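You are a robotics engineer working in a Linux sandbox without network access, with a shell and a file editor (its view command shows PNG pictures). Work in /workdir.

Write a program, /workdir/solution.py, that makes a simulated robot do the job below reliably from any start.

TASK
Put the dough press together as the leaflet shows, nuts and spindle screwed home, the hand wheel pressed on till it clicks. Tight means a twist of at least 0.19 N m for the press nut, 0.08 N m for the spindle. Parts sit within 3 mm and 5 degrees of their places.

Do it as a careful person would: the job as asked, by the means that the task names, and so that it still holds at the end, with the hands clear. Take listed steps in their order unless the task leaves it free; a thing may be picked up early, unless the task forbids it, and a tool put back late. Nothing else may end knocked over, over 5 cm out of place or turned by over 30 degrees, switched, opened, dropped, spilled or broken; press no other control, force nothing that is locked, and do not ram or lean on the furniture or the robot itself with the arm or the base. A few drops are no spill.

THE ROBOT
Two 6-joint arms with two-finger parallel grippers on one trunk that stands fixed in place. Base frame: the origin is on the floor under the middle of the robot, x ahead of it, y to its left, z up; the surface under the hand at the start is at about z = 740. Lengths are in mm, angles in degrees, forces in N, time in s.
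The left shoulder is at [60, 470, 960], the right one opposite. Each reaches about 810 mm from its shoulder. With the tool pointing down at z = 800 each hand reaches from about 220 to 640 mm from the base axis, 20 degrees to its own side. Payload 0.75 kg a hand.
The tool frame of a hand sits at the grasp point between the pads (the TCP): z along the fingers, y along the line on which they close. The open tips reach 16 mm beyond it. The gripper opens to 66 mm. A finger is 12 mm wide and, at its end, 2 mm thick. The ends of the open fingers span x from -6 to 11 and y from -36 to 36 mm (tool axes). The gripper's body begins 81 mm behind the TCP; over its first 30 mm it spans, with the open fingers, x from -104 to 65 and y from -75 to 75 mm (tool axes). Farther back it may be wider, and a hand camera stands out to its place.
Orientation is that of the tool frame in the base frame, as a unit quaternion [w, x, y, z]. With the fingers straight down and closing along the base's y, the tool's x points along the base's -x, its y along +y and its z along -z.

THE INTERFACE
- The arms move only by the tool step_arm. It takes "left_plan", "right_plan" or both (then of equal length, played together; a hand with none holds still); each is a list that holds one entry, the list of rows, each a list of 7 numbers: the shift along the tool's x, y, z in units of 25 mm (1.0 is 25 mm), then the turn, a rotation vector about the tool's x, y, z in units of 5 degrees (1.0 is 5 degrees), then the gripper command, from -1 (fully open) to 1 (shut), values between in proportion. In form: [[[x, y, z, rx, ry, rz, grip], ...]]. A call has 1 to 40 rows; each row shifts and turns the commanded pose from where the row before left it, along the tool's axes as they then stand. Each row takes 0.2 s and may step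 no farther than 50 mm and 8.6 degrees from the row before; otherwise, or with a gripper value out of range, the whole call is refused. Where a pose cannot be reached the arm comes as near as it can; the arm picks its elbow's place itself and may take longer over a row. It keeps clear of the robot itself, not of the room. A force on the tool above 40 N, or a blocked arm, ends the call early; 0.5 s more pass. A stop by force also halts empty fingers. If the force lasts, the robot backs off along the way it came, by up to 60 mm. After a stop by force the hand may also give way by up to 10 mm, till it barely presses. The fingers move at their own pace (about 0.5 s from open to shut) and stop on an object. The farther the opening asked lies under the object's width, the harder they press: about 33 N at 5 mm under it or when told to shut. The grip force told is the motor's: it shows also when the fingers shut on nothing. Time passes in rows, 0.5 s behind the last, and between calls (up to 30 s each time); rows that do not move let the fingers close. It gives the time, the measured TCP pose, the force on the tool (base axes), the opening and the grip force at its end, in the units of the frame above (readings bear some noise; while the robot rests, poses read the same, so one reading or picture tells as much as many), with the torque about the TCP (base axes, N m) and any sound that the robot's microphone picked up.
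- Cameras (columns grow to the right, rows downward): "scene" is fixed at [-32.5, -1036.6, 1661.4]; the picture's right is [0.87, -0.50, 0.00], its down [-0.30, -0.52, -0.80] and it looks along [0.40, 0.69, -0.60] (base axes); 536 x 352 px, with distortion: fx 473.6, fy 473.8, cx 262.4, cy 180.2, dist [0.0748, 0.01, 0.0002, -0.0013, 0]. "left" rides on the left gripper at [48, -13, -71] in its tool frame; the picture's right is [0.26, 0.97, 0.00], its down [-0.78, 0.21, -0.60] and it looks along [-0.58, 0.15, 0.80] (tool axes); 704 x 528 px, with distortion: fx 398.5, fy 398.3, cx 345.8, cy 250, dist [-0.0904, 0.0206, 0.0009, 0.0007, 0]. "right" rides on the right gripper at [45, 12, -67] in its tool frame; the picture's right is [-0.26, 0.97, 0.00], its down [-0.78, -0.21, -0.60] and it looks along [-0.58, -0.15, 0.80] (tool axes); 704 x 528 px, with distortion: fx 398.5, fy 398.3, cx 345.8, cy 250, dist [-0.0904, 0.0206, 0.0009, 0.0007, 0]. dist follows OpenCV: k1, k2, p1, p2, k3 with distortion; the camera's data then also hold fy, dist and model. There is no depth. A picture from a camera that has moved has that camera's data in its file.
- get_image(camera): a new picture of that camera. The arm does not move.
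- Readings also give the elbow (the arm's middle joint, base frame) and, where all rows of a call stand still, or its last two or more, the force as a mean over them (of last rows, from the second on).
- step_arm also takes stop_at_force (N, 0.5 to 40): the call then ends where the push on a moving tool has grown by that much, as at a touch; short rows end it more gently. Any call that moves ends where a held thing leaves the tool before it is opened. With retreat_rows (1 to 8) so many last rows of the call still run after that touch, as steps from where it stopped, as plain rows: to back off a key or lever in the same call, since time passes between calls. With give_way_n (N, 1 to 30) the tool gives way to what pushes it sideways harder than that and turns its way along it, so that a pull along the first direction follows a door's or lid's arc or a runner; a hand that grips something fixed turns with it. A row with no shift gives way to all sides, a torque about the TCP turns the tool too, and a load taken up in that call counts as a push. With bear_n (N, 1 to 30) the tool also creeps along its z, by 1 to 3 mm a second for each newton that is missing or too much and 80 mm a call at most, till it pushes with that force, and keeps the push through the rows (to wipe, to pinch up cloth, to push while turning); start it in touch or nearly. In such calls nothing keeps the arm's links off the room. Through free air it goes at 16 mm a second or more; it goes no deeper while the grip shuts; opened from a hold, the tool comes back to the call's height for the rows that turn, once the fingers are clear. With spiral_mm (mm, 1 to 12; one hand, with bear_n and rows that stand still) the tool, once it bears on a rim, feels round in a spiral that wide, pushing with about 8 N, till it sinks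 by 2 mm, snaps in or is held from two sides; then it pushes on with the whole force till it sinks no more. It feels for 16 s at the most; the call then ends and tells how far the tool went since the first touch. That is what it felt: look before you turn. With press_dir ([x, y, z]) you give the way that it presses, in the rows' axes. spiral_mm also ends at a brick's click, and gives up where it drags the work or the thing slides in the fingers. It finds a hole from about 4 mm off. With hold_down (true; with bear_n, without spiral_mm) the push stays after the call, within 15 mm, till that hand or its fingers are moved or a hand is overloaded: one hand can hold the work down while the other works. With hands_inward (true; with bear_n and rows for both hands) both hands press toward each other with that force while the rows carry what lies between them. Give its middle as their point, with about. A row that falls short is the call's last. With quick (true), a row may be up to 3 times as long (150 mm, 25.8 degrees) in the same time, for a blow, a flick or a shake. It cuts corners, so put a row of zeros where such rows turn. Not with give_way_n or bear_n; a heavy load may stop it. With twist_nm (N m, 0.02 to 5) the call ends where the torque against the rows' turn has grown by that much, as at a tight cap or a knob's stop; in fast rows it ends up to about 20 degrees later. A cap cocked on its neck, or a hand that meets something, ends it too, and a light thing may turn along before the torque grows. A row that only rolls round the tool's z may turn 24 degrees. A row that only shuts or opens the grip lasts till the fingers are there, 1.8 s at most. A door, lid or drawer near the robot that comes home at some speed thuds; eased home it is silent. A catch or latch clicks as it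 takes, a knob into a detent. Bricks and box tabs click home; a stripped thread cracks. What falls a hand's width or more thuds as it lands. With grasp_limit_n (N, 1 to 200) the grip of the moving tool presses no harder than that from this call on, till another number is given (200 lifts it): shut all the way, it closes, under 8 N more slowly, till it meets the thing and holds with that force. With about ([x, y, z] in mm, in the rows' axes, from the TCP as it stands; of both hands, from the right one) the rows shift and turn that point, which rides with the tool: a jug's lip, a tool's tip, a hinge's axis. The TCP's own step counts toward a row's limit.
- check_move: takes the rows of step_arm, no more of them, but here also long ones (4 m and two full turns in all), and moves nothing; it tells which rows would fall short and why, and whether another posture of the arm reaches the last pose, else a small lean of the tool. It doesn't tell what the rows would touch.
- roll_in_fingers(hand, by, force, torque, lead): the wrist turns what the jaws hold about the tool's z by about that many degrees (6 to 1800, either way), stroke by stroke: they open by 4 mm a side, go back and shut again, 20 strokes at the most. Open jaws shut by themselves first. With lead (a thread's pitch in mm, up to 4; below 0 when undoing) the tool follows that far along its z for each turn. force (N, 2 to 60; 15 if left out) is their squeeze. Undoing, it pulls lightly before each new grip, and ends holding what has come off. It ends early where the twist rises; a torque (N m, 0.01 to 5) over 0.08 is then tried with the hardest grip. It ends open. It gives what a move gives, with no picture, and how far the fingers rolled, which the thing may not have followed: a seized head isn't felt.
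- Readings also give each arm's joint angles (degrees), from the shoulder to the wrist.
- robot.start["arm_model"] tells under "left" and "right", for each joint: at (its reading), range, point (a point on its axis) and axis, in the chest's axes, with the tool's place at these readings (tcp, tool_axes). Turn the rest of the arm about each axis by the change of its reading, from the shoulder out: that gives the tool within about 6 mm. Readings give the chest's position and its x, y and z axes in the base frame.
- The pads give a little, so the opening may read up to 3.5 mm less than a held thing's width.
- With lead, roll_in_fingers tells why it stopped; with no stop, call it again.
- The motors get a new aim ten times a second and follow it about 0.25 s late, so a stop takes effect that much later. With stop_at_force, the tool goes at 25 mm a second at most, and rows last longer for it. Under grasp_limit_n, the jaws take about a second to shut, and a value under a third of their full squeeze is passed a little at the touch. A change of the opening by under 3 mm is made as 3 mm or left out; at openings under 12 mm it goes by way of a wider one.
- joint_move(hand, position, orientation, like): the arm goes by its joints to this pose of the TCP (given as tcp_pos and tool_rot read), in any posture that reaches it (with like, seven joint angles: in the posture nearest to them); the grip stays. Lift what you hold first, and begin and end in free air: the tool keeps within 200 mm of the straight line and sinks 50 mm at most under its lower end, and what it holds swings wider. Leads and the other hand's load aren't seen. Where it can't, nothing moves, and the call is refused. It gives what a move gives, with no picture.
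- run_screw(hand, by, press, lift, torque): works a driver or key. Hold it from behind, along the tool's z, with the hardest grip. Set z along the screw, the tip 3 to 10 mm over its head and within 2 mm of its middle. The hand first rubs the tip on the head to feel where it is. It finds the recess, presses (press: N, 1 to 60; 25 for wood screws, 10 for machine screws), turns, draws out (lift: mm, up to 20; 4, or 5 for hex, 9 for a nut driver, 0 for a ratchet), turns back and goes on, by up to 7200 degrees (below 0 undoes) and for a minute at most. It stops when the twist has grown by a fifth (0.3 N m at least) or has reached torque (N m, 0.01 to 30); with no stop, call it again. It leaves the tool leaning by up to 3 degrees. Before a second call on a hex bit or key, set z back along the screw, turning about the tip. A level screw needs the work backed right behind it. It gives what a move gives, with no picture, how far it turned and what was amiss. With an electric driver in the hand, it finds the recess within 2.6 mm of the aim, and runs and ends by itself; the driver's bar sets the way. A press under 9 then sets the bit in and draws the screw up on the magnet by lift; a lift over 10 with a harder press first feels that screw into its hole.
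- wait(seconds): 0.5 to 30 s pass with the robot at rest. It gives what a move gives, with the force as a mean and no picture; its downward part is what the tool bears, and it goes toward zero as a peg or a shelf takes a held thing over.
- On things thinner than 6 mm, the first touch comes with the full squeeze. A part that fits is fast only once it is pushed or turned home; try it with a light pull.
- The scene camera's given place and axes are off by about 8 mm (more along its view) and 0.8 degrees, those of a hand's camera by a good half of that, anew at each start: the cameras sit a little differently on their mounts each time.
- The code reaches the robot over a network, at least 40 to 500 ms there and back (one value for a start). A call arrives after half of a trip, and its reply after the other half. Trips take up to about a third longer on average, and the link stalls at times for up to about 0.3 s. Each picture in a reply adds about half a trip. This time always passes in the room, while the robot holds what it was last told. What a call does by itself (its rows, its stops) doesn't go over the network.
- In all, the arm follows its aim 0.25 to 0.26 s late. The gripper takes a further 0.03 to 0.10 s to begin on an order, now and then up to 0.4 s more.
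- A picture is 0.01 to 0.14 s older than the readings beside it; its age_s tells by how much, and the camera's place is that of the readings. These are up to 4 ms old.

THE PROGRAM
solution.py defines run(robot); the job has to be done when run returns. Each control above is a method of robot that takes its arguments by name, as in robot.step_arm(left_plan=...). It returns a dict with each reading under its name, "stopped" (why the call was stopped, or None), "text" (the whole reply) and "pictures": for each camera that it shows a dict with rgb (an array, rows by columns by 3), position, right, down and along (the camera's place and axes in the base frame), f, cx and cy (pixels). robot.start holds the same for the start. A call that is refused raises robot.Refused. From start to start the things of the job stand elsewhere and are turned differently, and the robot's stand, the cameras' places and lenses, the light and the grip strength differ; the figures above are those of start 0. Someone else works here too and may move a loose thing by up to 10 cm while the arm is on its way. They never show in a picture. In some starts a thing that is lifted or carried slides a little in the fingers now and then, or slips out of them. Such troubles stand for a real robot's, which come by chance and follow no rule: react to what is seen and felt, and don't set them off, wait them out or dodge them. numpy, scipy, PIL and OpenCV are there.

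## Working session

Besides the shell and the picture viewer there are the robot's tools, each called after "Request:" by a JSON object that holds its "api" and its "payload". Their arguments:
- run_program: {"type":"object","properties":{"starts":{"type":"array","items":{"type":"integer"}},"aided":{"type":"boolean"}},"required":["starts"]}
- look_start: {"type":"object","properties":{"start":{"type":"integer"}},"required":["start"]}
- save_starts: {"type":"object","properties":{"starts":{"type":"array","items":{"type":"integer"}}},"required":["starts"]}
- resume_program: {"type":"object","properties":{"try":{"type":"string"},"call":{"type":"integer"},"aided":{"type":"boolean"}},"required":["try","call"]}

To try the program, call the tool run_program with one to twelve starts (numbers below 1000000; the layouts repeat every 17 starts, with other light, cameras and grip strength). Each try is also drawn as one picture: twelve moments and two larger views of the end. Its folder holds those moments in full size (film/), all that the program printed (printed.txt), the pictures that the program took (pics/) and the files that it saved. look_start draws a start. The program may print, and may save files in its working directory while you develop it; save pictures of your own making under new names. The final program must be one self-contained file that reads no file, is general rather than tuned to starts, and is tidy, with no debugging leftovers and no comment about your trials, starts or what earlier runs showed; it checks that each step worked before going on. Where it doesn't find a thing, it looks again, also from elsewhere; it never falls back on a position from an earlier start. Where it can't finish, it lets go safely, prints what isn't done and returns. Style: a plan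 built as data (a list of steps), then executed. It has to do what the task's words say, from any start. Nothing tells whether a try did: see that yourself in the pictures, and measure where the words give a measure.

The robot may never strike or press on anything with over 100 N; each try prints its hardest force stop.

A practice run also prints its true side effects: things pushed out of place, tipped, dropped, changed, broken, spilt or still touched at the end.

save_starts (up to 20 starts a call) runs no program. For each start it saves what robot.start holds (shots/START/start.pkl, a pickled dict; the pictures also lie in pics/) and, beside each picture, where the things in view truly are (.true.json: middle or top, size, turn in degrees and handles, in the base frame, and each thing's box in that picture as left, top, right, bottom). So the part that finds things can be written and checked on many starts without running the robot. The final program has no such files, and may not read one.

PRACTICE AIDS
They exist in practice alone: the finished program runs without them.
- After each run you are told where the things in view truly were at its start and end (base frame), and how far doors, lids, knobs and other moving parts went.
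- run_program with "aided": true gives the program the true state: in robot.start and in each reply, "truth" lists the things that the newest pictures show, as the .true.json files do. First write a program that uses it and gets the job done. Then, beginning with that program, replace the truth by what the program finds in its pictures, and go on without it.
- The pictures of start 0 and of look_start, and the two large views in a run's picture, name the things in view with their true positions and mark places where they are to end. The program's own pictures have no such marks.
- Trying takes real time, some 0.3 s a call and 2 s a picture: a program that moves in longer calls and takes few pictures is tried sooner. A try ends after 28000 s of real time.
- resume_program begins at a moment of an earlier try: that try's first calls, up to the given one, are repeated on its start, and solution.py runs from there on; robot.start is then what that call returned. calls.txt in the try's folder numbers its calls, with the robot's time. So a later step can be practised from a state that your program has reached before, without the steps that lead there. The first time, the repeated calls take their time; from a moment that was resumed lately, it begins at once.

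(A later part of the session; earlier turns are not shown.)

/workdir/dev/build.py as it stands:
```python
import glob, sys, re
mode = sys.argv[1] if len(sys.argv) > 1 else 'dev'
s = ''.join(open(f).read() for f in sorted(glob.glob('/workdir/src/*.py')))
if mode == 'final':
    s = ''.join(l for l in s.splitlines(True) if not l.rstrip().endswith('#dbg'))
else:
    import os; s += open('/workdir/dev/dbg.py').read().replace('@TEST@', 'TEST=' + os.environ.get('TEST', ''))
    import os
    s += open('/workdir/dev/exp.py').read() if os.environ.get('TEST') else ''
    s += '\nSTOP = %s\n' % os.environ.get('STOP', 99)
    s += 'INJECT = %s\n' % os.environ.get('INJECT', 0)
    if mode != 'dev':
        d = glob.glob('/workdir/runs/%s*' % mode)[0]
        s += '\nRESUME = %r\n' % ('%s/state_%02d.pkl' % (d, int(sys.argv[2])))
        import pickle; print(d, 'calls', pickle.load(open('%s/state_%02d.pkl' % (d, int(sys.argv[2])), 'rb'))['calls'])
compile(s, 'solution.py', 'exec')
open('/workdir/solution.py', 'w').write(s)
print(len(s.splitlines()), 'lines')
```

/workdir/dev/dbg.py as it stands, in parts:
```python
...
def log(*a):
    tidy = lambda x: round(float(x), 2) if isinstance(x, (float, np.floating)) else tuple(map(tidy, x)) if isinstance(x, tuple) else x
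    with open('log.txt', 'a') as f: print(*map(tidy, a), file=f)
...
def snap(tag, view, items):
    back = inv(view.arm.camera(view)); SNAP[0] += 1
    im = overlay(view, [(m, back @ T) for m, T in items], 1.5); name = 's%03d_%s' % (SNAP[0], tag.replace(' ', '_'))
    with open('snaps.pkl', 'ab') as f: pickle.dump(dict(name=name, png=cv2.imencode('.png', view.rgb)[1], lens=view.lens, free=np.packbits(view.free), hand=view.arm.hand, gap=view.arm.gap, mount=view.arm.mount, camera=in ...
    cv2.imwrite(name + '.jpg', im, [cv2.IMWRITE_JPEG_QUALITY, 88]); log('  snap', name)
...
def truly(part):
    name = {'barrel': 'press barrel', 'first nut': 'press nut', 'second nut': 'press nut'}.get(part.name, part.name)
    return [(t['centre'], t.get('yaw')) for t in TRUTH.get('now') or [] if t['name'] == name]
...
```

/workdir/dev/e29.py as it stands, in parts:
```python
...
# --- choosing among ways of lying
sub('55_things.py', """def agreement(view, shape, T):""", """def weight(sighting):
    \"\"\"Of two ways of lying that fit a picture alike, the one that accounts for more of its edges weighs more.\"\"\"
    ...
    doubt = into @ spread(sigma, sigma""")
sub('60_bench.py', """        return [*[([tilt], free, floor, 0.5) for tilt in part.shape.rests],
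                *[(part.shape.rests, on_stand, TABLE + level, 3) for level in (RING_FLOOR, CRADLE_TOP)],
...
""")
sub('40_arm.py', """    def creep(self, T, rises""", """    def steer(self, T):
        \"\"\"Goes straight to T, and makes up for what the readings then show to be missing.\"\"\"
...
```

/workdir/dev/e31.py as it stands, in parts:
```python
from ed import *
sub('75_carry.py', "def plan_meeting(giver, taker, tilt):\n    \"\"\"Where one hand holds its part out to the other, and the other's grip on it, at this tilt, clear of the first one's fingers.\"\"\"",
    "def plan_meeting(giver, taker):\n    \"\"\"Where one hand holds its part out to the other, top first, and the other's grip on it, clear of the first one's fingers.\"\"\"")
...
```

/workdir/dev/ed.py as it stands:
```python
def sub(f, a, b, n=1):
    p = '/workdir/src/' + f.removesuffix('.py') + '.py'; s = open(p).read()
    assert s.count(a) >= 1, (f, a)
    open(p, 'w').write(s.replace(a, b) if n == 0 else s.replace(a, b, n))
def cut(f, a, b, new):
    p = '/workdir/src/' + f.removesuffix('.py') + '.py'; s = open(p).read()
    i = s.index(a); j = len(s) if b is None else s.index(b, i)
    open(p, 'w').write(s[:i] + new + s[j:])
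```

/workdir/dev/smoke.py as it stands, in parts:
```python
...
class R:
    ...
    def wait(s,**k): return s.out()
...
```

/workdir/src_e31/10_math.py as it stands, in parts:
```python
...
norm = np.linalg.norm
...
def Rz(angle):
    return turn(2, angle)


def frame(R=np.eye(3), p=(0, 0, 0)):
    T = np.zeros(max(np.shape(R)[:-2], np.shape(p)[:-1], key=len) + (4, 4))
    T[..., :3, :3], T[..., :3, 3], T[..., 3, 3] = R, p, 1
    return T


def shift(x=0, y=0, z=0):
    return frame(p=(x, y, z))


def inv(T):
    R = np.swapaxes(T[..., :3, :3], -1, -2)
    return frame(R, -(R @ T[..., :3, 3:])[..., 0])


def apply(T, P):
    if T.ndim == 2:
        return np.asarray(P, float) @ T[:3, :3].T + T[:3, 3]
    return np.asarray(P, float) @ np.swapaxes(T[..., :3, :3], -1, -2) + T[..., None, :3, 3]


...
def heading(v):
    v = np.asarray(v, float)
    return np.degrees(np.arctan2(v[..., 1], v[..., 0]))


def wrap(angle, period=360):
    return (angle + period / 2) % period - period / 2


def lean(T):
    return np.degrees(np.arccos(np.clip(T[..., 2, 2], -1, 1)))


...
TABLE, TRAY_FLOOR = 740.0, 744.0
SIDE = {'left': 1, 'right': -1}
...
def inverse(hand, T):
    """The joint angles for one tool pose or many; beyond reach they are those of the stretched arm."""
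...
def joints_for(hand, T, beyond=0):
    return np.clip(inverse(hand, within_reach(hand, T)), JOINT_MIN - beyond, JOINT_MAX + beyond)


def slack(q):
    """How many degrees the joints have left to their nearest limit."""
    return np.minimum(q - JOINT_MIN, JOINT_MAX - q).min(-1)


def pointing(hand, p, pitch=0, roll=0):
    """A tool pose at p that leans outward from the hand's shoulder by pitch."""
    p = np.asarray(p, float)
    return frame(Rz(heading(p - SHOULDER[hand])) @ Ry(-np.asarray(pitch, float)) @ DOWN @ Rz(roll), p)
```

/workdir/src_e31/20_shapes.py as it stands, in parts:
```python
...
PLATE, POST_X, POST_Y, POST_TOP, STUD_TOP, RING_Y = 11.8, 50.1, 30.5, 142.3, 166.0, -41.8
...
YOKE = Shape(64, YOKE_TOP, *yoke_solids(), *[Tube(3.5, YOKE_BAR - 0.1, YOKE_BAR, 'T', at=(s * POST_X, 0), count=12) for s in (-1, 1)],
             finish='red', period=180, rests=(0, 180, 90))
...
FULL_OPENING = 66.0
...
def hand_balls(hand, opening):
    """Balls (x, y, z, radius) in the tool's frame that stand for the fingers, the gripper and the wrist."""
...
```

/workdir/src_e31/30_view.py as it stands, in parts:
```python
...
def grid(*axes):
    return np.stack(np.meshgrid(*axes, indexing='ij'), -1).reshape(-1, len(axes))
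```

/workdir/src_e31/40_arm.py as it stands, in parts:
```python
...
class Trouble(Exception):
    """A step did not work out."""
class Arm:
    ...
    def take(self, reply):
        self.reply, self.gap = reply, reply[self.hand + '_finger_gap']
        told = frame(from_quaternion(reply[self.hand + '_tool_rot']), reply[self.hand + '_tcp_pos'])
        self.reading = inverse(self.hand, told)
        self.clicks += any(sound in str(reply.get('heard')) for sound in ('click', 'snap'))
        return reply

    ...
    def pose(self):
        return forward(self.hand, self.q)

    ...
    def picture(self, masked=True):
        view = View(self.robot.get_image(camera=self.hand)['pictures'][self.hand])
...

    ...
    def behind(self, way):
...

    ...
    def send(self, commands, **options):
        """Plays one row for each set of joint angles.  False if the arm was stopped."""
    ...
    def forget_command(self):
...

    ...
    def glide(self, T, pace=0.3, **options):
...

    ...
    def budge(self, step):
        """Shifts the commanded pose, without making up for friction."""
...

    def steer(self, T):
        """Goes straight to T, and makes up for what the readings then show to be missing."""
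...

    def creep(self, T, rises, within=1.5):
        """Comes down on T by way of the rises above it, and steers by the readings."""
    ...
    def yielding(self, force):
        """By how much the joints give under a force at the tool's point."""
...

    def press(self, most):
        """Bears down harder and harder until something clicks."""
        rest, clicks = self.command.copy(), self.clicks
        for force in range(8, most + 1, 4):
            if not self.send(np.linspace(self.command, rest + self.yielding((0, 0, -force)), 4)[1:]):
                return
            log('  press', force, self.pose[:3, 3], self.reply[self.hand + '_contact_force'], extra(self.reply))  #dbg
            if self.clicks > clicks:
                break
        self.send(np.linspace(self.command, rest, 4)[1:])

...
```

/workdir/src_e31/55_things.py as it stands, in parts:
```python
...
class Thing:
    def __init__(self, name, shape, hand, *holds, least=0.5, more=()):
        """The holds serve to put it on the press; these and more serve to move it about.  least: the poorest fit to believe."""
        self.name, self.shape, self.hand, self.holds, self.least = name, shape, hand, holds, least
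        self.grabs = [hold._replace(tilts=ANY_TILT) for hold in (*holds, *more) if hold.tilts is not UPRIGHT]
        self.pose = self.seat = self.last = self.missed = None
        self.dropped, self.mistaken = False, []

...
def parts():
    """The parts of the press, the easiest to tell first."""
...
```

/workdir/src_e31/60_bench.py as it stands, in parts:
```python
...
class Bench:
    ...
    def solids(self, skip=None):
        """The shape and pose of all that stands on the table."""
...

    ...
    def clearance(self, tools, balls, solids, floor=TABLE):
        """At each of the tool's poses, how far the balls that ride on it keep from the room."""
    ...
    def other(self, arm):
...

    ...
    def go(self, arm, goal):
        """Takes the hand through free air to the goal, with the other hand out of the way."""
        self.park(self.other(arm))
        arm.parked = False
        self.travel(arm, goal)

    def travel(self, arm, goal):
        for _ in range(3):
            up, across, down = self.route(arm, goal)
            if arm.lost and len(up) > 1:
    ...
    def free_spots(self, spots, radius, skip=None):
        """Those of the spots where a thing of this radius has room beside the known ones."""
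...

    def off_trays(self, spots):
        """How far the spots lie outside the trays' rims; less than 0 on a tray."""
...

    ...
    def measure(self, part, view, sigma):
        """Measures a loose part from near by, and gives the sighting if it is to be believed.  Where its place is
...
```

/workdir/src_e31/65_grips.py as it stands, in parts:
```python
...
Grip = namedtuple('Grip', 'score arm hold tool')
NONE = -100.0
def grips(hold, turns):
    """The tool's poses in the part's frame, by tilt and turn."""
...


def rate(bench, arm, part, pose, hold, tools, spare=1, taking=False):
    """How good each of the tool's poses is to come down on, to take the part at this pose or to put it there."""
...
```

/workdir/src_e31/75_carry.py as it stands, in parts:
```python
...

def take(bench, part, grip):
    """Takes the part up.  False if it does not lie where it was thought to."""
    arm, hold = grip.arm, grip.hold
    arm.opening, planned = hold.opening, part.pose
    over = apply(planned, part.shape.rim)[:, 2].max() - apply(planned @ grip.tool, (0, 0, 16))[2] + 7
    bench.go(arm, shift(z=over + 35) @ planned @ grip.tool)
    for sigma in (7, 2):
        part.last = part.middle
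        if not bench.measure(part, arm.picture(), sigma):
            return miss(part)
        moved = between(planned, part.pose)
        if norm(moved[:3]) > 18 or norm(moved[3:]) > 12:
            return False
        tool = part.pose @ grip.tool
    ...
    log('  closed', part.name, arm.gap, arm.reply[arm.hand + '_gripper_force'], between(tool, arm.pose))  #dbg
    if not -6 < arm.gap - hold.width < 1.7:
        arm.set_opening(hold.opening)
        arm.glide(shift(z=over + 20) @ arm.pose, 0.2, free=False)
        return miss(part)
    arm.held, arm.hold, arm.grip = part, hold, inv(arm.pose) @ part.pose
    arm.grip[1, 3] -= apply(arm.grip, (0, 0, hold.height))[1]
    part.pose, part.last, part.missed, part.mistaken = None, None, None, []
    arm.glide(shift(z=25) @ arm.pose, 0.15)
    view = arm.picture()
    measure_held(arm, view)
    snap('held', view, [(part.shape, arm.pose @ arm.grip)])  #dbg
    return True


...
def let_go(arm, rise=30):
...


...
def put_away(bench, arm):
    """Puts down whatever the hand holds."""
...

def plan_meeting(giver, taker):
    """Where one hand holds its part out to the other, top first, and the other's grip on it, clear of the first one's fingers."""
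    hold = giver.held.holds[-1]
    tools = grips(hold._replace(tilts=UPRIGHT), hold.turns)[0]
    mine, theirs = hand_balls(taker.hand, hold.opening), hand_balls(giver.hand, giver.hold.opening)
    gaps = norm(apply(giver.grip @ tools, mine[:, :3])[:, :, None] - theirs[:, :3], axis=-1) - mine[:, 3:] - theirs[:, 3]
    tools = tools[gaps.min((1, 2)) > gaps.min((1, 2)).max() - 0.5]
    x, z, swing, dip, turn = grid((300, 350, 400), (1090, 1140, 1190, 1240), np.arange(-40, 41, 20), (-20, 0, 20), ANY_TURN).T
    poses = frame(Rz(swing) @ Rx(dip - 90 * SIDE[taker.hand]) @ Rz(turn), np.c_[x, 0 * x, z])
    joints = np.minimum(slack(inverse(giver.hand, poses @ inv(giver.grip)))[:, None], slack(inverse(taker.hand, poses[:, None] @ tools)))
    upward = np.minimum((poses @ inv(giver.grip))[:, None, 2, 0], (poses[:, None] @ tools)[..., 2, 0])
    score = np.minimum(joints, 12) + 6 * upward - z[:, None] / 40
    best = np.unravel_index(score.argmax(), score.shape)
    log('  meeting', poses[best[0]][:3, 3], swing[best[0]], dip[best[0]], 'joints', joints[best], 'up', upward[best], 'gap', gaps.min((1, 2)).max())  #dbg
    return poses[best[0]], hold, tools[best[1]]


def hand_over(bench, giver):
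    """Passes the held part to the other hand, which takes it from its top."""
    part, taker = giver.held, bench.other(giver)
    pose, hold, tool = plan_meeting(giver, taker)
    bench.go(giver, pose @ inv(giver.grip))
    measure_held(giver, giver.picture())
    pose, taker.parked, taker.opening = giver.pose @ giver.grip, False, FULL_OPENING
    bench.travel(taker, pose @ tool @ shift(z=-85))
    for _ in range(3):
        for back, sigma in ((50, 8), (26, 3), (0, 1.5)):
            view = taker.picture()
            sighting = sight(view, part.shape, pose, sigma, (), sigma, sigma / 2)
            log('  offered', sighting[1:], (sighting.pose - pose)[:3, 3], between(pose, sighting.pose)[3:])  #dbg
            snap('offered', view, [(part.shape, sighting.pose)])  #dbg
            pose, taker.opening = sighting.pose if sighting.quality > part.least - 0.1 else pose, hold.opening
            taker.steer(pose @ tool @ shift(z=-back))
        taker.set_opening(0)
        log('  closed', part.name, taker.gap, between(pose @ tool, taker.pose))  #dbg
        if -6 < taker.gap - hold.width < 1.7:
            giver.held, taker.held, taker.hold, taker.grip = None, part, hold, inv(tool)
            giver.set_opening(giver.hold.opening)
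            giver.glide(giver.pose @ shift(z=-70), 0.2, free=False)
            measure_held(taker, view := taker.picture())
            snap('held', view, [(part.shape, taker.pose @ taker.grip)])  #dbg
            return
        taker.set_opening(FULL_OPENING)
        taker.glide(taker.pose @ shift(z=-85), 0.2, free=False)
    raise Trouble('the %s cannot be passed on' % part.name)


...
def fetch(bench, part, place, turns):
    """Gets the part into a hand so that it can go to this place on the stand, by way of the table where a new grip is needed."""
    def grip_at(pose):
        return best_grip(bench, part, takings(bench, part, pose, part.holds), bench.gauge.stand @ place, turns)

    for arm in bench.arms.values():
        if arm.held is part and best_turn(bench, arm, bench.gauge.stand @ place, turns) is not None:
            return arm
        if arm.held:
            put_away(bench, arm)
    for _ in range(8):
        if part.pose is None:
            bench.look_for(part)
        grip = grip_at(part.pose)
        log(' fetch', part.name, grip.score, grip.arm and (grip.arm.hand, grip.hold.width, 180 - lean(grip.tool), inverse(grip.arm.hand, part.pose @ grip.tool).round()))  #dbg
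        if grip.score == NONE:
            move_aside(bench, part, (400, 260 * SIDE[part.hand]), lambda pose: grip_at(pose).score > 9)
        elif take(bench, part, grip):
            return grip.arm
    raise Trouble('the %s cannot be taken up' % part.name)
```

```bash
cd /workdir; cat > src/77_pry.py <<'EOF'


# ---------------------------------------------------------------- a yoke that is jammed on a tray's rim

def is_jammed(bench, part):
    """Whether the yoke reaches across a rim and yet lies level, or has not come off that rim since."""
    off = bench.off_trays(apply(part.pose, part.shape.core)[:, :2])
    part.jammed = part.shape is YOKE and off.min() < -20 and off.max() > 20 and (part.jammed or lean(part.pose) < 4)
    return part.jammed


def grip_along(bench, arm, part, along, height):
    hold = part.holds[0]._replace(height=height)
    tools = shift(x=along) @ grips(hold, hold.turns)
    scores = rate(bench, arm, part, part.pose, hold, tools, 0, True)
    return Grip(scores.max(), arm, hold, tools[np.unravel_index(scores.argmax(), scores.shape)])


def shift_all(things, move):
    for thing in things:
        thing.pose = move @ thing.pose


def draw_tray(bench, part, tray, arm):
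    """Draws yoke and tray along the table, just so far that the other hand gets at the yoke's free end."""
    load = [thing for thing in bench.things if thing is part or thing.pose is not None and thing.seat is None
            and (abs(apply(inv(tray.pose), thing.middle)[:2]) < (140, 125)).all()]
    others = [solid for solid in bench.solids() if all(solid[1] is not thing.pose for thing in load)]
    floor = np.c_[grid(np.linspace(-140, 140, 20), np.linspace(-125, 125, 18), [6]), np.zeros(360)]
    start, grip, side = part.pose, grip_along(bench, arm, part, -30, 8), -SIDE[arm.hand]
    ways = grid(np.arange(-200, 41, 20), side * np.arange(0, 201, 20), side * np.array([0, 10, 20]))
    for x, y, turn in ways[np.argsort(norm(ways, axis=1))] if grip.score > NONE else []:
        move = frame(Rz(turn), start[:3, 3] + (x, y, 0)) @ frame(p=-start[:3, 3])
        if bench.clearance((move @ tray.pose)[None], floor, others, 0)[0] > 3 and slack(inverse(arm.hand, move @ start @ grip.tool)) > 0:
            shift_all(load, move)
            score = grip_along(bench, bench.other(arm), part, POST_X, 5).score
            shift_all(load, inv(move))
            if score > 3:
                break
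    else:
        raise Trouble('the yoke is jammed on the rim, out of reach of one hand')
    log('  draw', x, y, turn, score, grip.score)  #dbg
    if take(bench, part, grip):
        arm.steer(shift(z=5) @ move @ start @ inv(arm.grip))
        arm.budge(np.array([0, 0, -8]))
        let_go(arm, 45)
        bench.measure(part, arm.picture(), 5)
        turn = wrap(heading(part.pose[:2, 0]) - heading(start[:2, 0]), 180)
        shift_all(set(load) - {part}, frame(Rz(turn), (*part.pose[:2, 3], 0)) @ frame(p=(*-start[:2, 3], 0)))


def place_to_hold_down(bench, lifter, presser):
    """A pose for shut fingers on the tray, near the yoke and clear of the hand that holds it."""
    spots = apply(lifter.pose @ lifter.grip, grid((-45, -65, -85), (-32, 32), [0]))[:, :2]
    spots = bench.free_spots(spots[bench.off_trays(spots) < -14], 14)
    tools = [pointing(presser.hand, (*spot, TRAY_FLOOR), pitch) @ shift(z=-16) for spot in spots for pitch in (20, 30)]
    tools = [T for T in tools if slack(inverse(presser.hand, T)) > 2]
    if not tools:
        raise Trouble('there is no place to hold the tray down')
    gaps = apart(inv(lifter.pose) @ np.array(tools), hand_balls(presser.hand, 0), hand_balls(lifter.hand, lifter.gap))
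    log('  hold down', gaps)  #dbg
    return tools[np.argmax(np.minimum(gaps, 15) - 0.2 * norm(np.array(tools)[:, :3, 3] - lifter.pose[:3, 3], axis=1))]


def pull_apart(lifter, presser):
    """One hand bears down and the other pulls up steadily, till it comes away."""
    starts, push, pull = (lifter.pose, presser.pose), 28, 18
    for _ in range(60):
        rise, tipping = (arm.pose[2, 3] - start[2, 3] for arm, start in zip((lifter, presser), starts))
        log('  pry', rise, tipping, push, pull, [presser.reply[arm.hand + '_contact_force'] for arm in (lifter, presser)], truly(lifter.held))  #dbg
        if rise - 2 * max(tipping, 0) > 32:
            return True
        pull *= 0.9 if tipping > 3 else 1
        if presser.bear(starts[1], -push) and lifter.bear(shift(z=rise - 2 * max(tipping, 0)) @ starts[0], pull):
            presser.take(lifter.take(lifter.robot.wait(seconds=8)))
            snap('pry', lifter.picture(), [])  #dbg
        else:
            push, pull = 0.9 * push, 0.9 * pull
            for arm in (lifter, presser):
                arm.take(lifter.robot.wait(seconds=0.5))
                arm.forget_command()
    return False


def pry_loose(bench, part):
    """Lifts the yoke off the rim by its free end, while the other hand holds the tray down."""
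    tray = min((tray for tray in bench.trays if tray.pose is not None), key=lambda tray: norm(tray.middle - part.middle))
    presser = bench.arms[tray.hand]
    if bench.off_trays(apply(part.pose, [(POST_X, 0, 0)])[:, :2])[0] < 0:
        part.pose = part.pose @ frame(Rz(180))
    grip = grip_along(bench, bench.other(presser), part, POST_X, 5)
    log(' pry', grip.score, part.pose[:3, 3], lean(part.pose))  #dbg
    if grip.score == NONE:
        return draw_tray(bench, part, tray, presser)
    if take(bench, part, grip, rise=0):
        try:
            tool, presser.parked, presser.opening = place_to_hold_down(bench, grip.arm, presser), False, 0
            bench.travel(presser, shift(z=20) @ tool)
            presser.creep(tool, (10, 3, -3))
            free = pull_apart(grip.arm, presser)
        finally:
            if grip.arm.held and not locals().get('free'):
                grip.arm.bear(grip.arm.pose, 0)
                let_go(grip.arm)
            if not presser.parked:
                presser.glide(presser.pose @ shift(z=-50), 0.2, free=False)
        if not free:
            raise Trouble('the yoke does not come off the rim')
        put_away(bench, grip.arm)
EOF
cd dev; python - <<'EOF'
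from ed import *
sub('40_arm.py','''    def press(self, most):''','''    def bear(self, T, force):
        """Stays at T, where the tool is held up, and pulls upward with this force."""
        rest = joints_for(self.hand, T, 3) - self.error[:6] - self.behind(0)
        return self.send(np.linspace(self.command, rest + self.yielding((0, 0, force)), 5)[1:])

    def press(self, most):''')
sub('55_things.py',"self.dropped, self.mistaken = False, []","self.dropped, self.jammed, self.mistaken = False, False, []")
sub('75_carry.py',"def take(bench, part, grip):","def take(bench, part, grip, rise=25):")
sub('75_carry.py',"    arm.glide(shift(z=25) @ arm.pose, 0.15)\n","    arm.glide(shift(z=rise) @ arm.pose, 0.15, free=bool(rise))\n")
sub('75_carry.py','''    mine, theirs = hand_balls(taker.hand, hold.opening), hand_balls(giver.hand, giver.hold.opening)
    gaps = norm(apply(giver.grip @ tools, mine[:, :3])[:, :, None] - theirs[:, :3], axis=-1) - mine[:, 3:] - theirs[:, 3]
    tools = tools[gaps.min((1, 2)) > gaps.min((1, 2)).max() - 0.5]
''','''    gaps = apart(giver.grip @ tools, hand_balls(taker.hand, hold.opening), hand_balls(giver.hand, giver.hold.opening))
    tools = tools[gaps > gaps.max() - 0.5]
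''')
sub('75_carry.py',"gaps.min((1, 2)).max())","gaps.max())")
sub('75_carry.py','''def plan_meeting(''','''def apart(tools, mine, theirs):
    """How far one hand's balls keep from the other's, at each of its poses in that one's frame."""
    return (norm(apply(tools, mine[:, :3])[:, :, None] - theirs[:, :3], axis=-1) - mine[:, 3:] - theirs[:, 3]).min((1, 2))


def plan_meeting(''')
sub('75_carry.py','''        grip = grip_at(part.pose)
''','''        if is_jammed(bench, part):
            pry_loose(bench, part)
            continue
        grip = grip_at(part.pose)
''')
EOF
cd ..; cat dev/ed.py | head -12; grep -n "def grid" -A4 src/10_math.py; grep -n "core" src/20_shapes.py; python dev/build.py 026_start64 10; python dev/smoke.py | tail -2
```

```text
def sub(f, a, b, n=1):
    p = '/workdir/src/' + f.removesuffix('.py') + '.py'; s = open(p).read()
    assert s.count(a) >= 1, (f, a)
    open(p, 'w').write(s.replace(a, b) if n == 0 else s.replace(a, b, n))
def cut(f, a, b, new):
    p = '/workdir/src/' + f.removesuffix('.py') + '.py'; s = open(p).read()
    i = s.index(a); j = len(s) if b is None else s.index(b, i)
    open(p, 'w').write(s[:i] + new + s[j:])
136:    def core(self):
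/workdir/runs/026_start64 calls 290
2373 lines
Trying to lay the noodle die in the cradle: the noodle die is nowhere to be seen
Not done: lay the noodle die in the cradle; lay the ribbon die in its ring; set the barrel on the die; put the piston in the barrel; put the yoke on the studs; screw the first nut home; screw the second nut home; screw the spindle home; press the hand wheel on
```

```bash
cd /workdir/dev; python - <<'EOF'
from ed import *
cut('77_pry.py','def place_to_hold_down','def pull_apart','''def place_to_hold_down(bench, part, grip, presser):
    """A pose for shut fingers on the tray, near the yoke and clear of the hand that takes it."""
    spots, lifting = apply(part.pose, grid((-45, -65, -85), (-32, 32), [0]))[:, :2], part.pose @ grip.tool
    spots = bench.free_spots(spots[bench.off_trays(spots) < -14], 14)
    tools = [pointing(presser.hand, (*spot, TRAY_FLOOR), pitch) @ shift(z=-16) for spot in spots for pitch in (20, 30)]
    tools = np.array([T for T in tools if slack(inverse(presser.hand, T)) > 2])
    if not len(tools):
        raise Trouble('there is no place to hold the tray down')
    gaps = apart(inv(lifting) @ tools, hand_balls(presser.hand, 0), hand_balls(grip.arm.hand, grip.hold.opening))
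    log('  hold down', gaps)  #dbg
    return tools[np.argmax(np.minimum(gaps, 15) - 0.2 * norm(tools[:, :3, 3] - lifting[:3, 3], axis=1))]


''')
cut('77_pry.py','    if take(bench, part, grip, rise=0):',None,'''    tool, presser.opening = place_to_hold_down(bench, part, grip, presser), 0
    bench.go(presser, shift(z=20) @ tool)
    presser.creep(tool, (10, 3, -3))
    if take(bench, part, grip, helped=True):
        part.jammed = not pull_apart(grip.arm, presser)
        for arm in (grip.arm, presser):
            arm.bear(arm.pose, 0)
        presser.glide(presser.pose @ shift(z=-50), 0.2, free=False)
        if part.jammed:
            let_go(grip.arm)
            raise Trouble('the yoke does not come off the rim')
        put_away(bench, grip.arm)
''')
sub('75_carry.py',"def take(bench, part, grip, rise=25):\n    \"\"\"Takes the part up.  False if it does not lie where it was thought to.\"\"\"","def take(bench, part, grip, helped=False):\n    \"\"\"Takes the part up, or only grips it while the other hand helps.  False if it does not lie where it was thought to.\"\"\"")
sub('75_carry.py',"    arm.glide(shift(z=rise) @ arm.pose, 0.15, free=bool(rise))\n    view","    if not helped:\n        arm.glide(shift(z=25) @ arm.pose, 0.15)\n    view")
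sub('75_carry.py',"    bench.go(arm, shift(z=over + 35) @ planned @ grip.tool)","    (bench.travel if helped else bench.go)(arm, shift(z=over + 35) @ planned @ grip.tool)")
sub('60_bench.py',"        arm.parked = False\n        self.travel(arm, goal)\n\n    def travel(self, arm, goal):\n","        self.travel(arm, goal)\n\n    def travel(self, arm, goal):\n        arm.parked = False\n")
sub('75_carry.py',"    pose, taker.parked, taker.opening = giver.pose @ giver.grip, False, FULL_OPENING","    pose, taker.opening = giver.pose @ giver.grip, FULL_OPENING")
EOF
cd ..; grep -n "travel(" src/*.py | cut -c1-140; grep -n "grid" src/10_math.py src/20_shapes.py | head -3; STOP=11 python dev/build.py 026_start64 10; cat > dev/t32.py <<'EOF'
import sys; sys.argv=['x']
exec(open('/workdir/dev/t12.py').read().split("if __name__")[0])
b=load('026_start64',10); part=b.parts['yoke']
print(is_jammed(b,part))
class Done(Exception): pass
def fake(bench,part,grip,helped=False): print('take',grip.arm.hand,lean(part.pose@grip.tool)); raise Done
S.take=fake; t=time.process_time()
try: pry_loose(b,part)
except Done: print(time.process_time()-t)
EOF
python dev/t32.py
```

```text
src/60_bench.py:90:        self.travel(arm, goal)
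src/60_bench.py:92:    def travel(self, arm, goal):
src/60_bench.py:108:            self.travel(arm, pointing(arm.hand, (320, 430 * SIDE[arm.hand], 1020)))
src/75_carry.py:166:    bench.travel(taker, pose @ tool @ shift(z=-85))
/workdir/runs/026_start64 calls 290
2371 lines
True
 pry -100.0 [ 602.72 -164.89  743.1 ] 0.08314902177131137
  draw -100 120 20 3.2960832269928444 3.260952499434595
take right 159.97160827056936
0.35061713200000005
```

Request:
{"api": "resume_program", "payload": {"try": "026_start64", "call": 290, "aided": true}}

```text
start 64: the program ran to its end; ended at 3211 s after 976 calls; force stops 14, the hardest at 40 N; side effects: none; picture: runs/034_start64/film.png
truly, at the start (base frame, mm): press stand middle [411.0, -28.0, 823.0], turned -68.0 degrees; ribbon die middle [450.0, 304.0, 752.0], turned 111.0 degrees; noodle die middle [488.0, 188.0, 752.0], turned -1.0 degrees; press barrel middle [595.0, 271.0, 773.0], turned -29.0 degrees; piston middle [396.0, 203.0, 776.0], turned 41.0 degrees; yoke middle [605.0, -167.0, 755.0], turned -92.0 degrees; press nut middle [412.0, -229.0, 751.0], turned -53.0 degrees; press nut middle [271.0, -241.0, 747.0], turned -91.0 degrees; spindle middle [524.0, -380.0, 754.0], turned 145.0 degrees; hand wheel middle [505.0, -303.0, 752.0], turned 113.0 degrees; yoke tray middle [516.0, -280.0, 752.0], turned -92.0 degrees; barrel tray middle [509.0, 231.0, 747.0], turned -89.0 degrees
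truly, at the end (base frame, mm): press stand middle [294.0, 31.0, 823.0], turned 166.0 degrees; ribbon die middle [305.0, 70.0, 762.0], turned -14.0 degrees; noodle die middle [287.0, 1.0, 803.0], turned 47.0 degrees; press barrel middle [287.0, 1.0, 835.0], turned -56.0 degrees; piston middle [287.0, 1.0, 843.0], turned 14.0 degrees; yoke middle [284.0, -4.0, 908.0], turned 160.0 degrees; press nut middle [359.0, -151.0, 751.0], turned -14.0 degrees; press nut middle [271.0, -241.0, 747.0], turned -91.0 degrees; spindle middle [526.0, -166.0, 754.0], turned 105.0 degrees; hand wheel middle [476.0, -149.0, 752.0], turned 153.0 degrees; teal t-shirt middle [466.0, 545.0, 775.0], its own corners (two of the hem, then the upper outer ends) [[532.0, 541.0, 741.0], [474.0, 540.0, 741.0], [431.0, 640.0, 741.0], [521.0, 467.0, 746.0]], the middle of its top edge [379.0, 546.0, 748.0], 19% lying open; blue tea towel middle [490.0, -626.0, 761.0], its own corners [[480.0, -572.0, 741.0], [561.0, -721.0, 741.0], [509.0, -716.0, 757.0], [394.0, -517.0, 741.0]], 23% lying open; barrel tray middle [517.0, 232.0, 747.0], turned -87.0 degrees; orange dish cloth middle [235.0, -721.0, 752.0], its own corners [[193.0, -702.0, 741.0], [156.0, -744.0, 740.0], [329.0, -819.0, 741.0], [309.0, -644.0, 741.0]], 46% lying open; yoke tray middle [470.0, -127.0, 752.0], turned -51.0 degrees
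Trying to put the yoke on the studs: the yoke does not come off the rim
Trying to put the yoke on the studs: the yoke does not come off the rim
Trying to put the yoke on the studs: the yoke slipped out of the fingers
Trying to put the yoke on the studs: the yoke does not come off the rim
Trying to put the yoke on the studs: the yoke slipped out of the fingers
Not done: put the yoke on the studs; screw the first nut home; screw the second nut home; screw the spindle home; press the hand wheel on
```

```bash
cd /workdir; grep -E "pry|draw|hold down|stopped|reach|closed|TROUBLE|STEP" runs/034_start64/log.txt | grep -v snap | cut -c1-200 | awk 'NR<30 || NR%3==0' | head -60
```

```text
=== STEP 10 put the yoke on the studs t 532.2 cpu 0.39 calls 293
 pry -100.0 [ 602.72 -164.89  743.1 ] 0.08
  draw -100 120 20 3.3 3.26
  closed yoke 25.4 28.6 [-0.6  -0.25 -1.47 -0.46  0.2  -0.1 ]
 pry 3.53 [502.02 -43.01 747.09] 0.5
  hold down [16.1  15.67 -6.96 25.2  32.99 14.09 35.18 46.91 35.28]
  closed yoke 25.7 29.2 [-0.13  0.69 -0.76  0.04 -0.65 -0.18]
  pry 0.0 0.0 28 18 [[1.9, -0.3, -1.1], [2.8, 2.0, 15.6]] [([504.0, -43.0, 755.0], -68.0)]
  pry 1.69 0.09 28 18 [[-17.5, 16.0, -13.4], [6.4, 3.2, 26.3]] [([502.0, -51.0, 755.0], -68.0)]
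  pry 2.14 -0.17 28 18 [[-8.1, 7.8, -16.5], [0.7, -1.4, 26.9]] [([502.0, -52.0, 756.0], -68.0)]
  pry 2.55 -0.09 28 18 [[-3.7, 3.7, -17.2], [-1.5, -3.6, 27.2]] [([503.0, -52.0, 756.0], -68.0)]
  pry 2.54 -0.09 28 18 [[-1.2, 1.3, -17.2], [7.1, 4.4, 26.2]] [([503.0, -53.0, 757.0], -68.0)]
  pry 3.03 0.01 28 18 [[0.6, 0.3, -17.8], [-0.4, -3.4, 28.9]] [([503.0, -53.0, 757.0], -69.0)]
  pry 3.97 0.11 28 18 [[-2.5, 2.0, -18.5], [0.6, -2.3, 28.8]] [([503.0, -53.0, 757.0], -69.0)]
  pry 4.34 0.11 28 18 [[2.3, -3.0, -18.6], [1.6, -2.2, 28.5]] [([503.0, -53.0, 757.0], -69.0)]
  pry 4.61 0.11 28 18 [[2.4, -2.1, -19.9], [1.7, -1.4, 27.9]] [([503.0, -54.0, 758.0], -69.0)]
  pry 4.92 0.11 28 18 [[3.9, -2.7, -18.8], [1.7, -0.3, 28.5]] [([503.0, -54.0, 758.0], -69.0)]
  pry 5.44 0.01 28 18 [[2.8, -2.5, -18.1], [2.0, -0.2, 28.9]] [([503.0, -54.0, 758.0], -69.0)]
  pry 5.68 0.01 28 18 [[8.1, -7.5, -20.5], [1.6, -1.2, 28.7]] [([503.0, -54.0, 758.0], -69.0)]
  pry 6.01 0.01 28 18 [[6.8, -5.7, -19.3], [2.5, -1.9, 27.9]] [([503.0, -54.0, 758.0], -69.0)]
  pry 6.23 0.0 28 18 [[5.6, -6.9, -20.2], [1.7, -1.3, 28.8]] [([503.0, -54.0, 759.0], -69.0)]
  pry 6.64 0.0 28 18 [[5.8, -5.9, -19.2], [1.8, -2.1, 27.9]] [([503.0, -54.0, 759.0], -68.0)]
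  pry 6.94 0.0 28 18 [[5.0, -5.5, -19.3], [1.2, -0.8, 28.0]] [([503.0, -54.0, 759.0], -68.0)]
  pry 7.46 0.0 28 18 [[4.8, -5.5, -18.9], [1.9, -1.2, 28.8]] [([503.0, -54.0, 759.0], -68.0)]
  pry 8.23 0.0 28 18 [[4.0, -4.8, -19.7], [2.5, -1.3, 28.7]] [([503.0, -54.0, 760.0], -68.0)]
  pry 9.07 -0.1 28 18 [[4.8, -4.2, -19.5], [2.2, -0.4, 28.1]] [([503.0, -54.0, 760.0], -68.0)]
  pry 10.44 -0.09 28 18 [[3.9, -3.7, -18.8], [2.5, -0.7, 29.7]] [([503.0, -54.0, 760.0], -68.0)]
  pry 10.72 0.04 28 18 [[-0.1, 0.3, -2.0], [6.7, 5.3, -1.0]] [([503.0, -54.0, 760.0], -69.0)]
  pry 10.22 0.53 28 18 [[-0.9, 0.0, -1.2], [-2.2, -2.4, 0.4]] [([503.0, -54.0, 760.0], -68.0)]
  pry 9.93 0.44 28 18 [[2.1, -2.4, -0.2], [0.7, 0.6, 0.0]] [([503.0, -54.0, 761.0], -68.0)]
  pry 9.45 0.84 28 18 [[-5.1, 5.3, 2.4], [1.4, 0.0, 0.5]] [([503.0, -54.0, 760.0], -69.0)]
  pry 8.8 0.94 28 18 [[-0.5, 0.6, 1.1], [0.1, 0.3, -0.2]] [([503.0, -54.0, 760.0], -69.0)]
  pry 7.76 1.04 28 18 [[-0.6, 1.8, 2.3], [-0.1, 0.0, 0.8]] [([503.0, -55.0, 760.0], -69.0)]
  pry 7.51 1.14 28 18 [[1.5, -1.9, 0.6], [0.1, -0.3, -0.5]] [([503.0, -54.0, 760.0], -68.0)]
  pry 7.27 1.04 28 18 [[0.5, -0.6, 0.2], [0.7, -0.7, 0.0]] [([503.0, -54.0, 760.0], -68.0)]
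  pry 7.13 0.94 28 18 [[1.4, -0.3, 1.0], [0.6, 0.2, 0.1]] [([503.0, -54.0, 760.0], -68.0)]
  pry 6.89 0.84 28 18 [[0.1, 0.7, 1.5], [0.8, -0.4, 0.0]] [([502.0, -54.0, 760.0], -68.0)]
  pry 6.75 0.84 28 18 [[0.4, 0.9, 1.1], [-0.2, 0.2, 1.3]] [([502.0, -54.0, 759.0], -68.0)]
  pry 6.53 0.93 28 18 [[-0.6, 0.8, 0.9], [0.5, -0.4, 0.6]] [([502.0, -54.0, 759.0], -68.0)]
  pry 6.18 0.74 28 18 [[-7.2, 5.5, 3.0], [0.5, 0.2, 0.3]] [([502.0, -54.0, 759.0], -68.0)]
  pry 5.82 0.34 28 18 [[-1.3, 0.4, 1.3], [-0.6, 0.3, 0.3]] [([503.0, -55.0, 759.0], -68.0)]
  pry 5.65 0.34 28 18 [[-0.2, 0.4, 1.8], [-0.7, 0.7, 0.1]] [([503.0, -55.0, 759.0], -68.0)]
TROUBLE the yoke does not come off the rim
    send 15 1342.9 lag [ 28.81  68.88 -57.08  -2.09 -26.96   1.57] ['stopped in row 3 (right hand): the force on the tool passed its limit at 40 N (the readings are from after the stop) (hand on the o
  hold down [20.31 17.42 -2.87 30.86 35.2  18.06 40.88 52.77 39.18]
  pry 2.19 -0.01 28 18 [[-8.5, 8.6, -15.4], [2.8, 0.9, 31.7]] [([504.0, -60.0, 759.0], -69.0)]
  pry 4.55 0.01 28 18 [[2.3, -1.4, -20.2], [-0.8, -1.6, 32.0]] [([505.0, -62.0, 760.0], -69.0)]
  pry 9.37 0.31 28 18 [[-1.7, 1.9, -0.7], [6.0, 4.9, 1.6]] [([506.0, -63.0, 761.0], -70.0)]
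  pry 9.76 0.48 28 18 [[0.6, -0.2, -2.3], [0.4, 0.1, -0.3]] [([506.0, -63.0, 761.0], -70.0)]
  pry 9.63 0.39 28 18 [[0.1, 0.6, -2.6], [-0.4, -0.7, 0.2]] [([506.0, -63.0, 761.0], -70.0)]
  pry 9.61 0.69 28 18 [[-0.5, 0.2, -2.0], [-0.1, 0.7, -0.1]] [([506.0, -63.0, 761.0], -70.0)]
  pry 9.59 0.79 28 18 [[0.9, -0.3, -1.2], [-0.1, 0.1, 0.7]] [([506.0, -62.0, 761.0], -70.0)]
  pry 9.53 0.79 28 18 [[-0.2, -0.9, -1.2], [-0.4, 0.3, -0.2]] [([506.0, -62.0, 761.0], -70.0)]
  pry 9.53 0.89 28 18 [[1.2, -0.3, -1.8], [-0.4, 0.1, -0.1]] [([506.0, -62.0, 761.0], -70.0)]
  pry 9.53 0.89 28 18 [[-0.2, -1.0, -1.6], [1.1, -0.1, -0.1]] [([506.0, -62.0, 761.0], -70.0)]
  pry 9.54 0.89 28 18 [[1.7, -1.7, -0.2], [-0.1, 0.4, 0.7]] [([506.0, -62.0, 761.0], -70.0)]
  pry 9.42 0.89 28 18 [[0.4, -0.2, -1.0], [0.2, 0.4, 1.1]] [([506.0, -63.0, 761.0], -70.0)]
  pry 9.33 0.89 28 18 [[-0.2, -0.2, -0.5], [-0.1, 0.6, 1.1]] [([506.0, -63.0, 761.0], -70.0)]
  pry 9.34 0.89 28 18 [[-0.6, -0.6, -1.1], [0.2, 0.2, -0.5]] [([506.0, -63.0, 761.0], -70.0)]
  pry 9.23 0.89 28 18 [[-0.5, 0.4, -0.9], [0.5, 0.1, -0.4]] [([506.0, -63.0, 761.0], -70.0)]
```

```bash
cd /workdir; grep -n "pry 10.72" runs/034_start64/log.txt | head -1; n=$(grep -n "pry 10.72" runs/034_start64/log.txt | head -1 | cut -d: -f1); sed -n "$((n-10)),$((n+5))p" runs/034_start64/log.txt | cut -c1-250; grep -nE "^ pry|TROUBLE|stopped|reach|closed|fetch|aside|draw" runs/034_start64/log.txt | cut -c1-330 | tail -45; sed -n '380,392p' runs/034_start64/calls.txt | cut -c1-200
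```

```text
150:  pry 10.72 0.04 28 18 [[-0.1, 0.3, -2.0], [6.7, 5.3, -1.0]] [([503.0, -54.0, 760.0], -69.0)]
    send 4 812.9 lag [ 0.44  4.11  1.29 -1.17  1.   -0.49] 
  snap s025_pry
  pry 9.07 -0.1 28 18 [[4.8, -4.2, -19.5], [2.2, -0.4, 28.1]] [([503.0, -54.0, 760.0], -68.0)]
    send 4 823.6 lag [-0.74 -2.32 -1.88 -0.72 -0.64  0.44] 
    send 4 825.1 lag [ 0.45  4.14  1.23 -1.22  1.03 -0.44] 
  snap s026_pry
  pry 10.44 -0.09 28 18 [[3.9, -3.7, -18.8], [2.5, -0.7, 29.7]] [([503.0, -54.0, 760.0], -68.0)]
    send 4 835.8 lag [-0.74 -2.36 -1.76 -0.76 -0.83  0.36] 
    send 4 837.4 lag [ 0.47  4.2   1.11 -1.28  1.08 -0.35] 
  snap s027_pry
  pry 10.72 0.04 28 18 [[-0.1, 0.3, -2.0], [6.7, 5.3, -1.0]] [([503.0, -54.0, 760.0], -69.0)]
    send 4 840.3 lag [-0.91 -2.27 -1.93 -0.51 -0.83  0.29] 
    send 4 841.8 lag [ 0.46  4.27  1.08 -1.26  1.15 -0.35] 
  snap s028_pry
  pry 10.22 0.53 28 18 [[-0.9, 0.0, -1.2], [-2.2, -2.4, 0.4]] [([503.0, -54.0, 760.0], -68.0)]
    send 4 852.5 lag [-0.84 -2.24 -2.15 -0.55 -0.63  0.37] 
2: pry -100.0 [ 602.72 -164.89  743.1 ] 0.08
3:  draw -100 120 20 3.3 3.26
22:  closed yoke 25.4 28.6 [-0.6  -0.25 -1.47 -0.46  0.2  -0.1 ]
37: pry 3.53 [502.02 -43.01 747.09] 0.5
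67:  closed yoke 25.7 29.2 [-0.13  0.69 -0.76  0.04 -0.65 -0.18]
312:    send 11 1330.0 lag [-0.18 11.3  -6.58 -0.59 -1.71  0.57] ['stopped in row 3 (right hand): the force on the tool passed its limit at 40 N (the readings are from after the stop); the commanded pose is now the measured one']
315:TROUBLE the yoke does not come off the rim
323:    send 8 1336.6 lag [-0.19  5.64  0.29  0.28  0.03 -0.97] ['stopped in row 8 (right hand): the force on the tool passed its limit at 40 N (the readings are from after the stop) (hand on the other arm); the commanded pose is now the measured one']
325:    send 16 1338.7 lag [ 29.15  70.14 -57.86  -2.09 -30.55   1.78] ['stopped in row 3 (right hand): the force on the tool passed its limit at 40 N (the readings are from after the stop) (hand on the other arm); the commanded pose is now the measured one']
329:    send 15 1342.9 lag [ 28.81  68.88 -57.08  -2.09 -26.96   1.57] ['stopped in row 3 (right hand): the force on the tool passed its limit at 40 N (the readings are from after the stop) (hand on the other arm); the commanded pose is now the measured one']
333:    send 15 1347.1 lag [ 28.33  67.06 -55.88  -2.02 -23.04   1.27] ['stopped in row 3 (right hand): the force on the tool passed its limit at 40 N (the readings are from after the stop); the commanded pose is now the measured one']
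354: pry 3.44 [505.91 -48.22 751.6 ] 1.97
386:  closed yoke 25.7 28.6 [-1.2  -0.28 -1.15 -0.33 -3.03  1.98]
631:    send 12 2120.6 lag [-0.09  9.65 -6.63  0.02 -1.72  0.08] ['stopped in row 3 (right hand): the force on the tool passed its limit at 40 N (the readings are from after the stop) (hand on the other arm); the commanded pose is now the measured one']
634:TROUBLE the yoke does not come off the rim
642:    send 8 2127.3 lag [-0.11  4.68  0.76 -0.16 -0.33 -0.58] ['stopped in row 8 (right hand): the force on the tool passed its limit at 40 N (the readings are from after the stop) (hand on the other arm); the commanded pose is now the measured one']
644:    send 16 2129.6 lag [ 27.88  70.45 -58.53  -1.08 -28.57  -0.27] ['stopped in row 4 (right hand): the force on the tool passed its limit at 40 N (the readings are from after the stop); the commanded pose is now the measured one']
648:    send 15 2134.1 lag [ 27.73  67.74 -58.37  -1.07 -22.34  -0.55] ['stopped in row 4 (right hand): the force on the tool passed its limit at 40 N (the readings are from after the stop); the commanded pose is now the measured one']
654:    send 17 2142.1 lag [-14.12  43.87 -53.07  20.8   -3.86 -43.98] ['stopped in row 5 (left hand): the force on the tool passed its limit at 40 N (the readings are from after the stop); the commanded pose is now the measured one']
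678: pry 2.61 [508.35 -53.54 749.71] 2.86
712:  closed yoke 25.7 28.6 [-0.08 -0.19  0.25 -0.15 -1.43 -0.22]
724:    send 4 2214.1 lag [ 0.18  0.52  0.76  0.06 -0.3   0.04] ['stopped in row 1 (left hand): the held thing left the tool; the commanded pose is now the measured one']
725:TROUBLE the yoke slipped out of the fingers
733:    send 25 2217.8 lag [ 27.51  69.46 -60.3   -0.01 -29.08  -1.02] ['stopped in row 13 (right hand): the force on the tool passed its limit at 40 N (the readings are from after the stop); the commanded pose is now the measured one']
770: pry 3.72 [510.06 -58.74 751.88] 3.7
809:  closed yoke 25.7 28.7 [-3.37 -1.01  2.26 -0.12  0.55  0.02]
1057:TROUBLE the yoke does not come off the rim
1088: pry 3.28 [506.63 -57.82 747.04] 5.66
1128:  closed yoke 25.7 29.2 [0.16 1.19 0.6  0.63 2.28 1.37]
1158: fetch yoke 16.29 ('left', 24, 0.0, array([32., 43., 81., -0., 56., 32.]))
1179:  closed yoke 22.2 29.4 [ 0.03 -0.33 -1.33  0.23 -0.19  0.1 ]
1214:    send 14 3177.3 lag [-0.16  2.7   2.36 -0.03 -1.69 -0.06] ['stopped in row 10 (left hand): the held thing left the tool; the commanded pose is now the measured one']
1215:TROUBLE the yoke slipped out of the fingers
380 764.1 s step_arm
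381 772.8 s wait
382 773.0 s get_image
383 774.8 s step_arm
384 776.3 s step_arm
385 785.0 s wait
386 785.2 s get_image
387 787.0 s step_arm
388 788.5 s step_arm
389 797.2 s wait
390 797.4 s get_image
391 799.2 s step_arm
392 800.7 s step_arm
```

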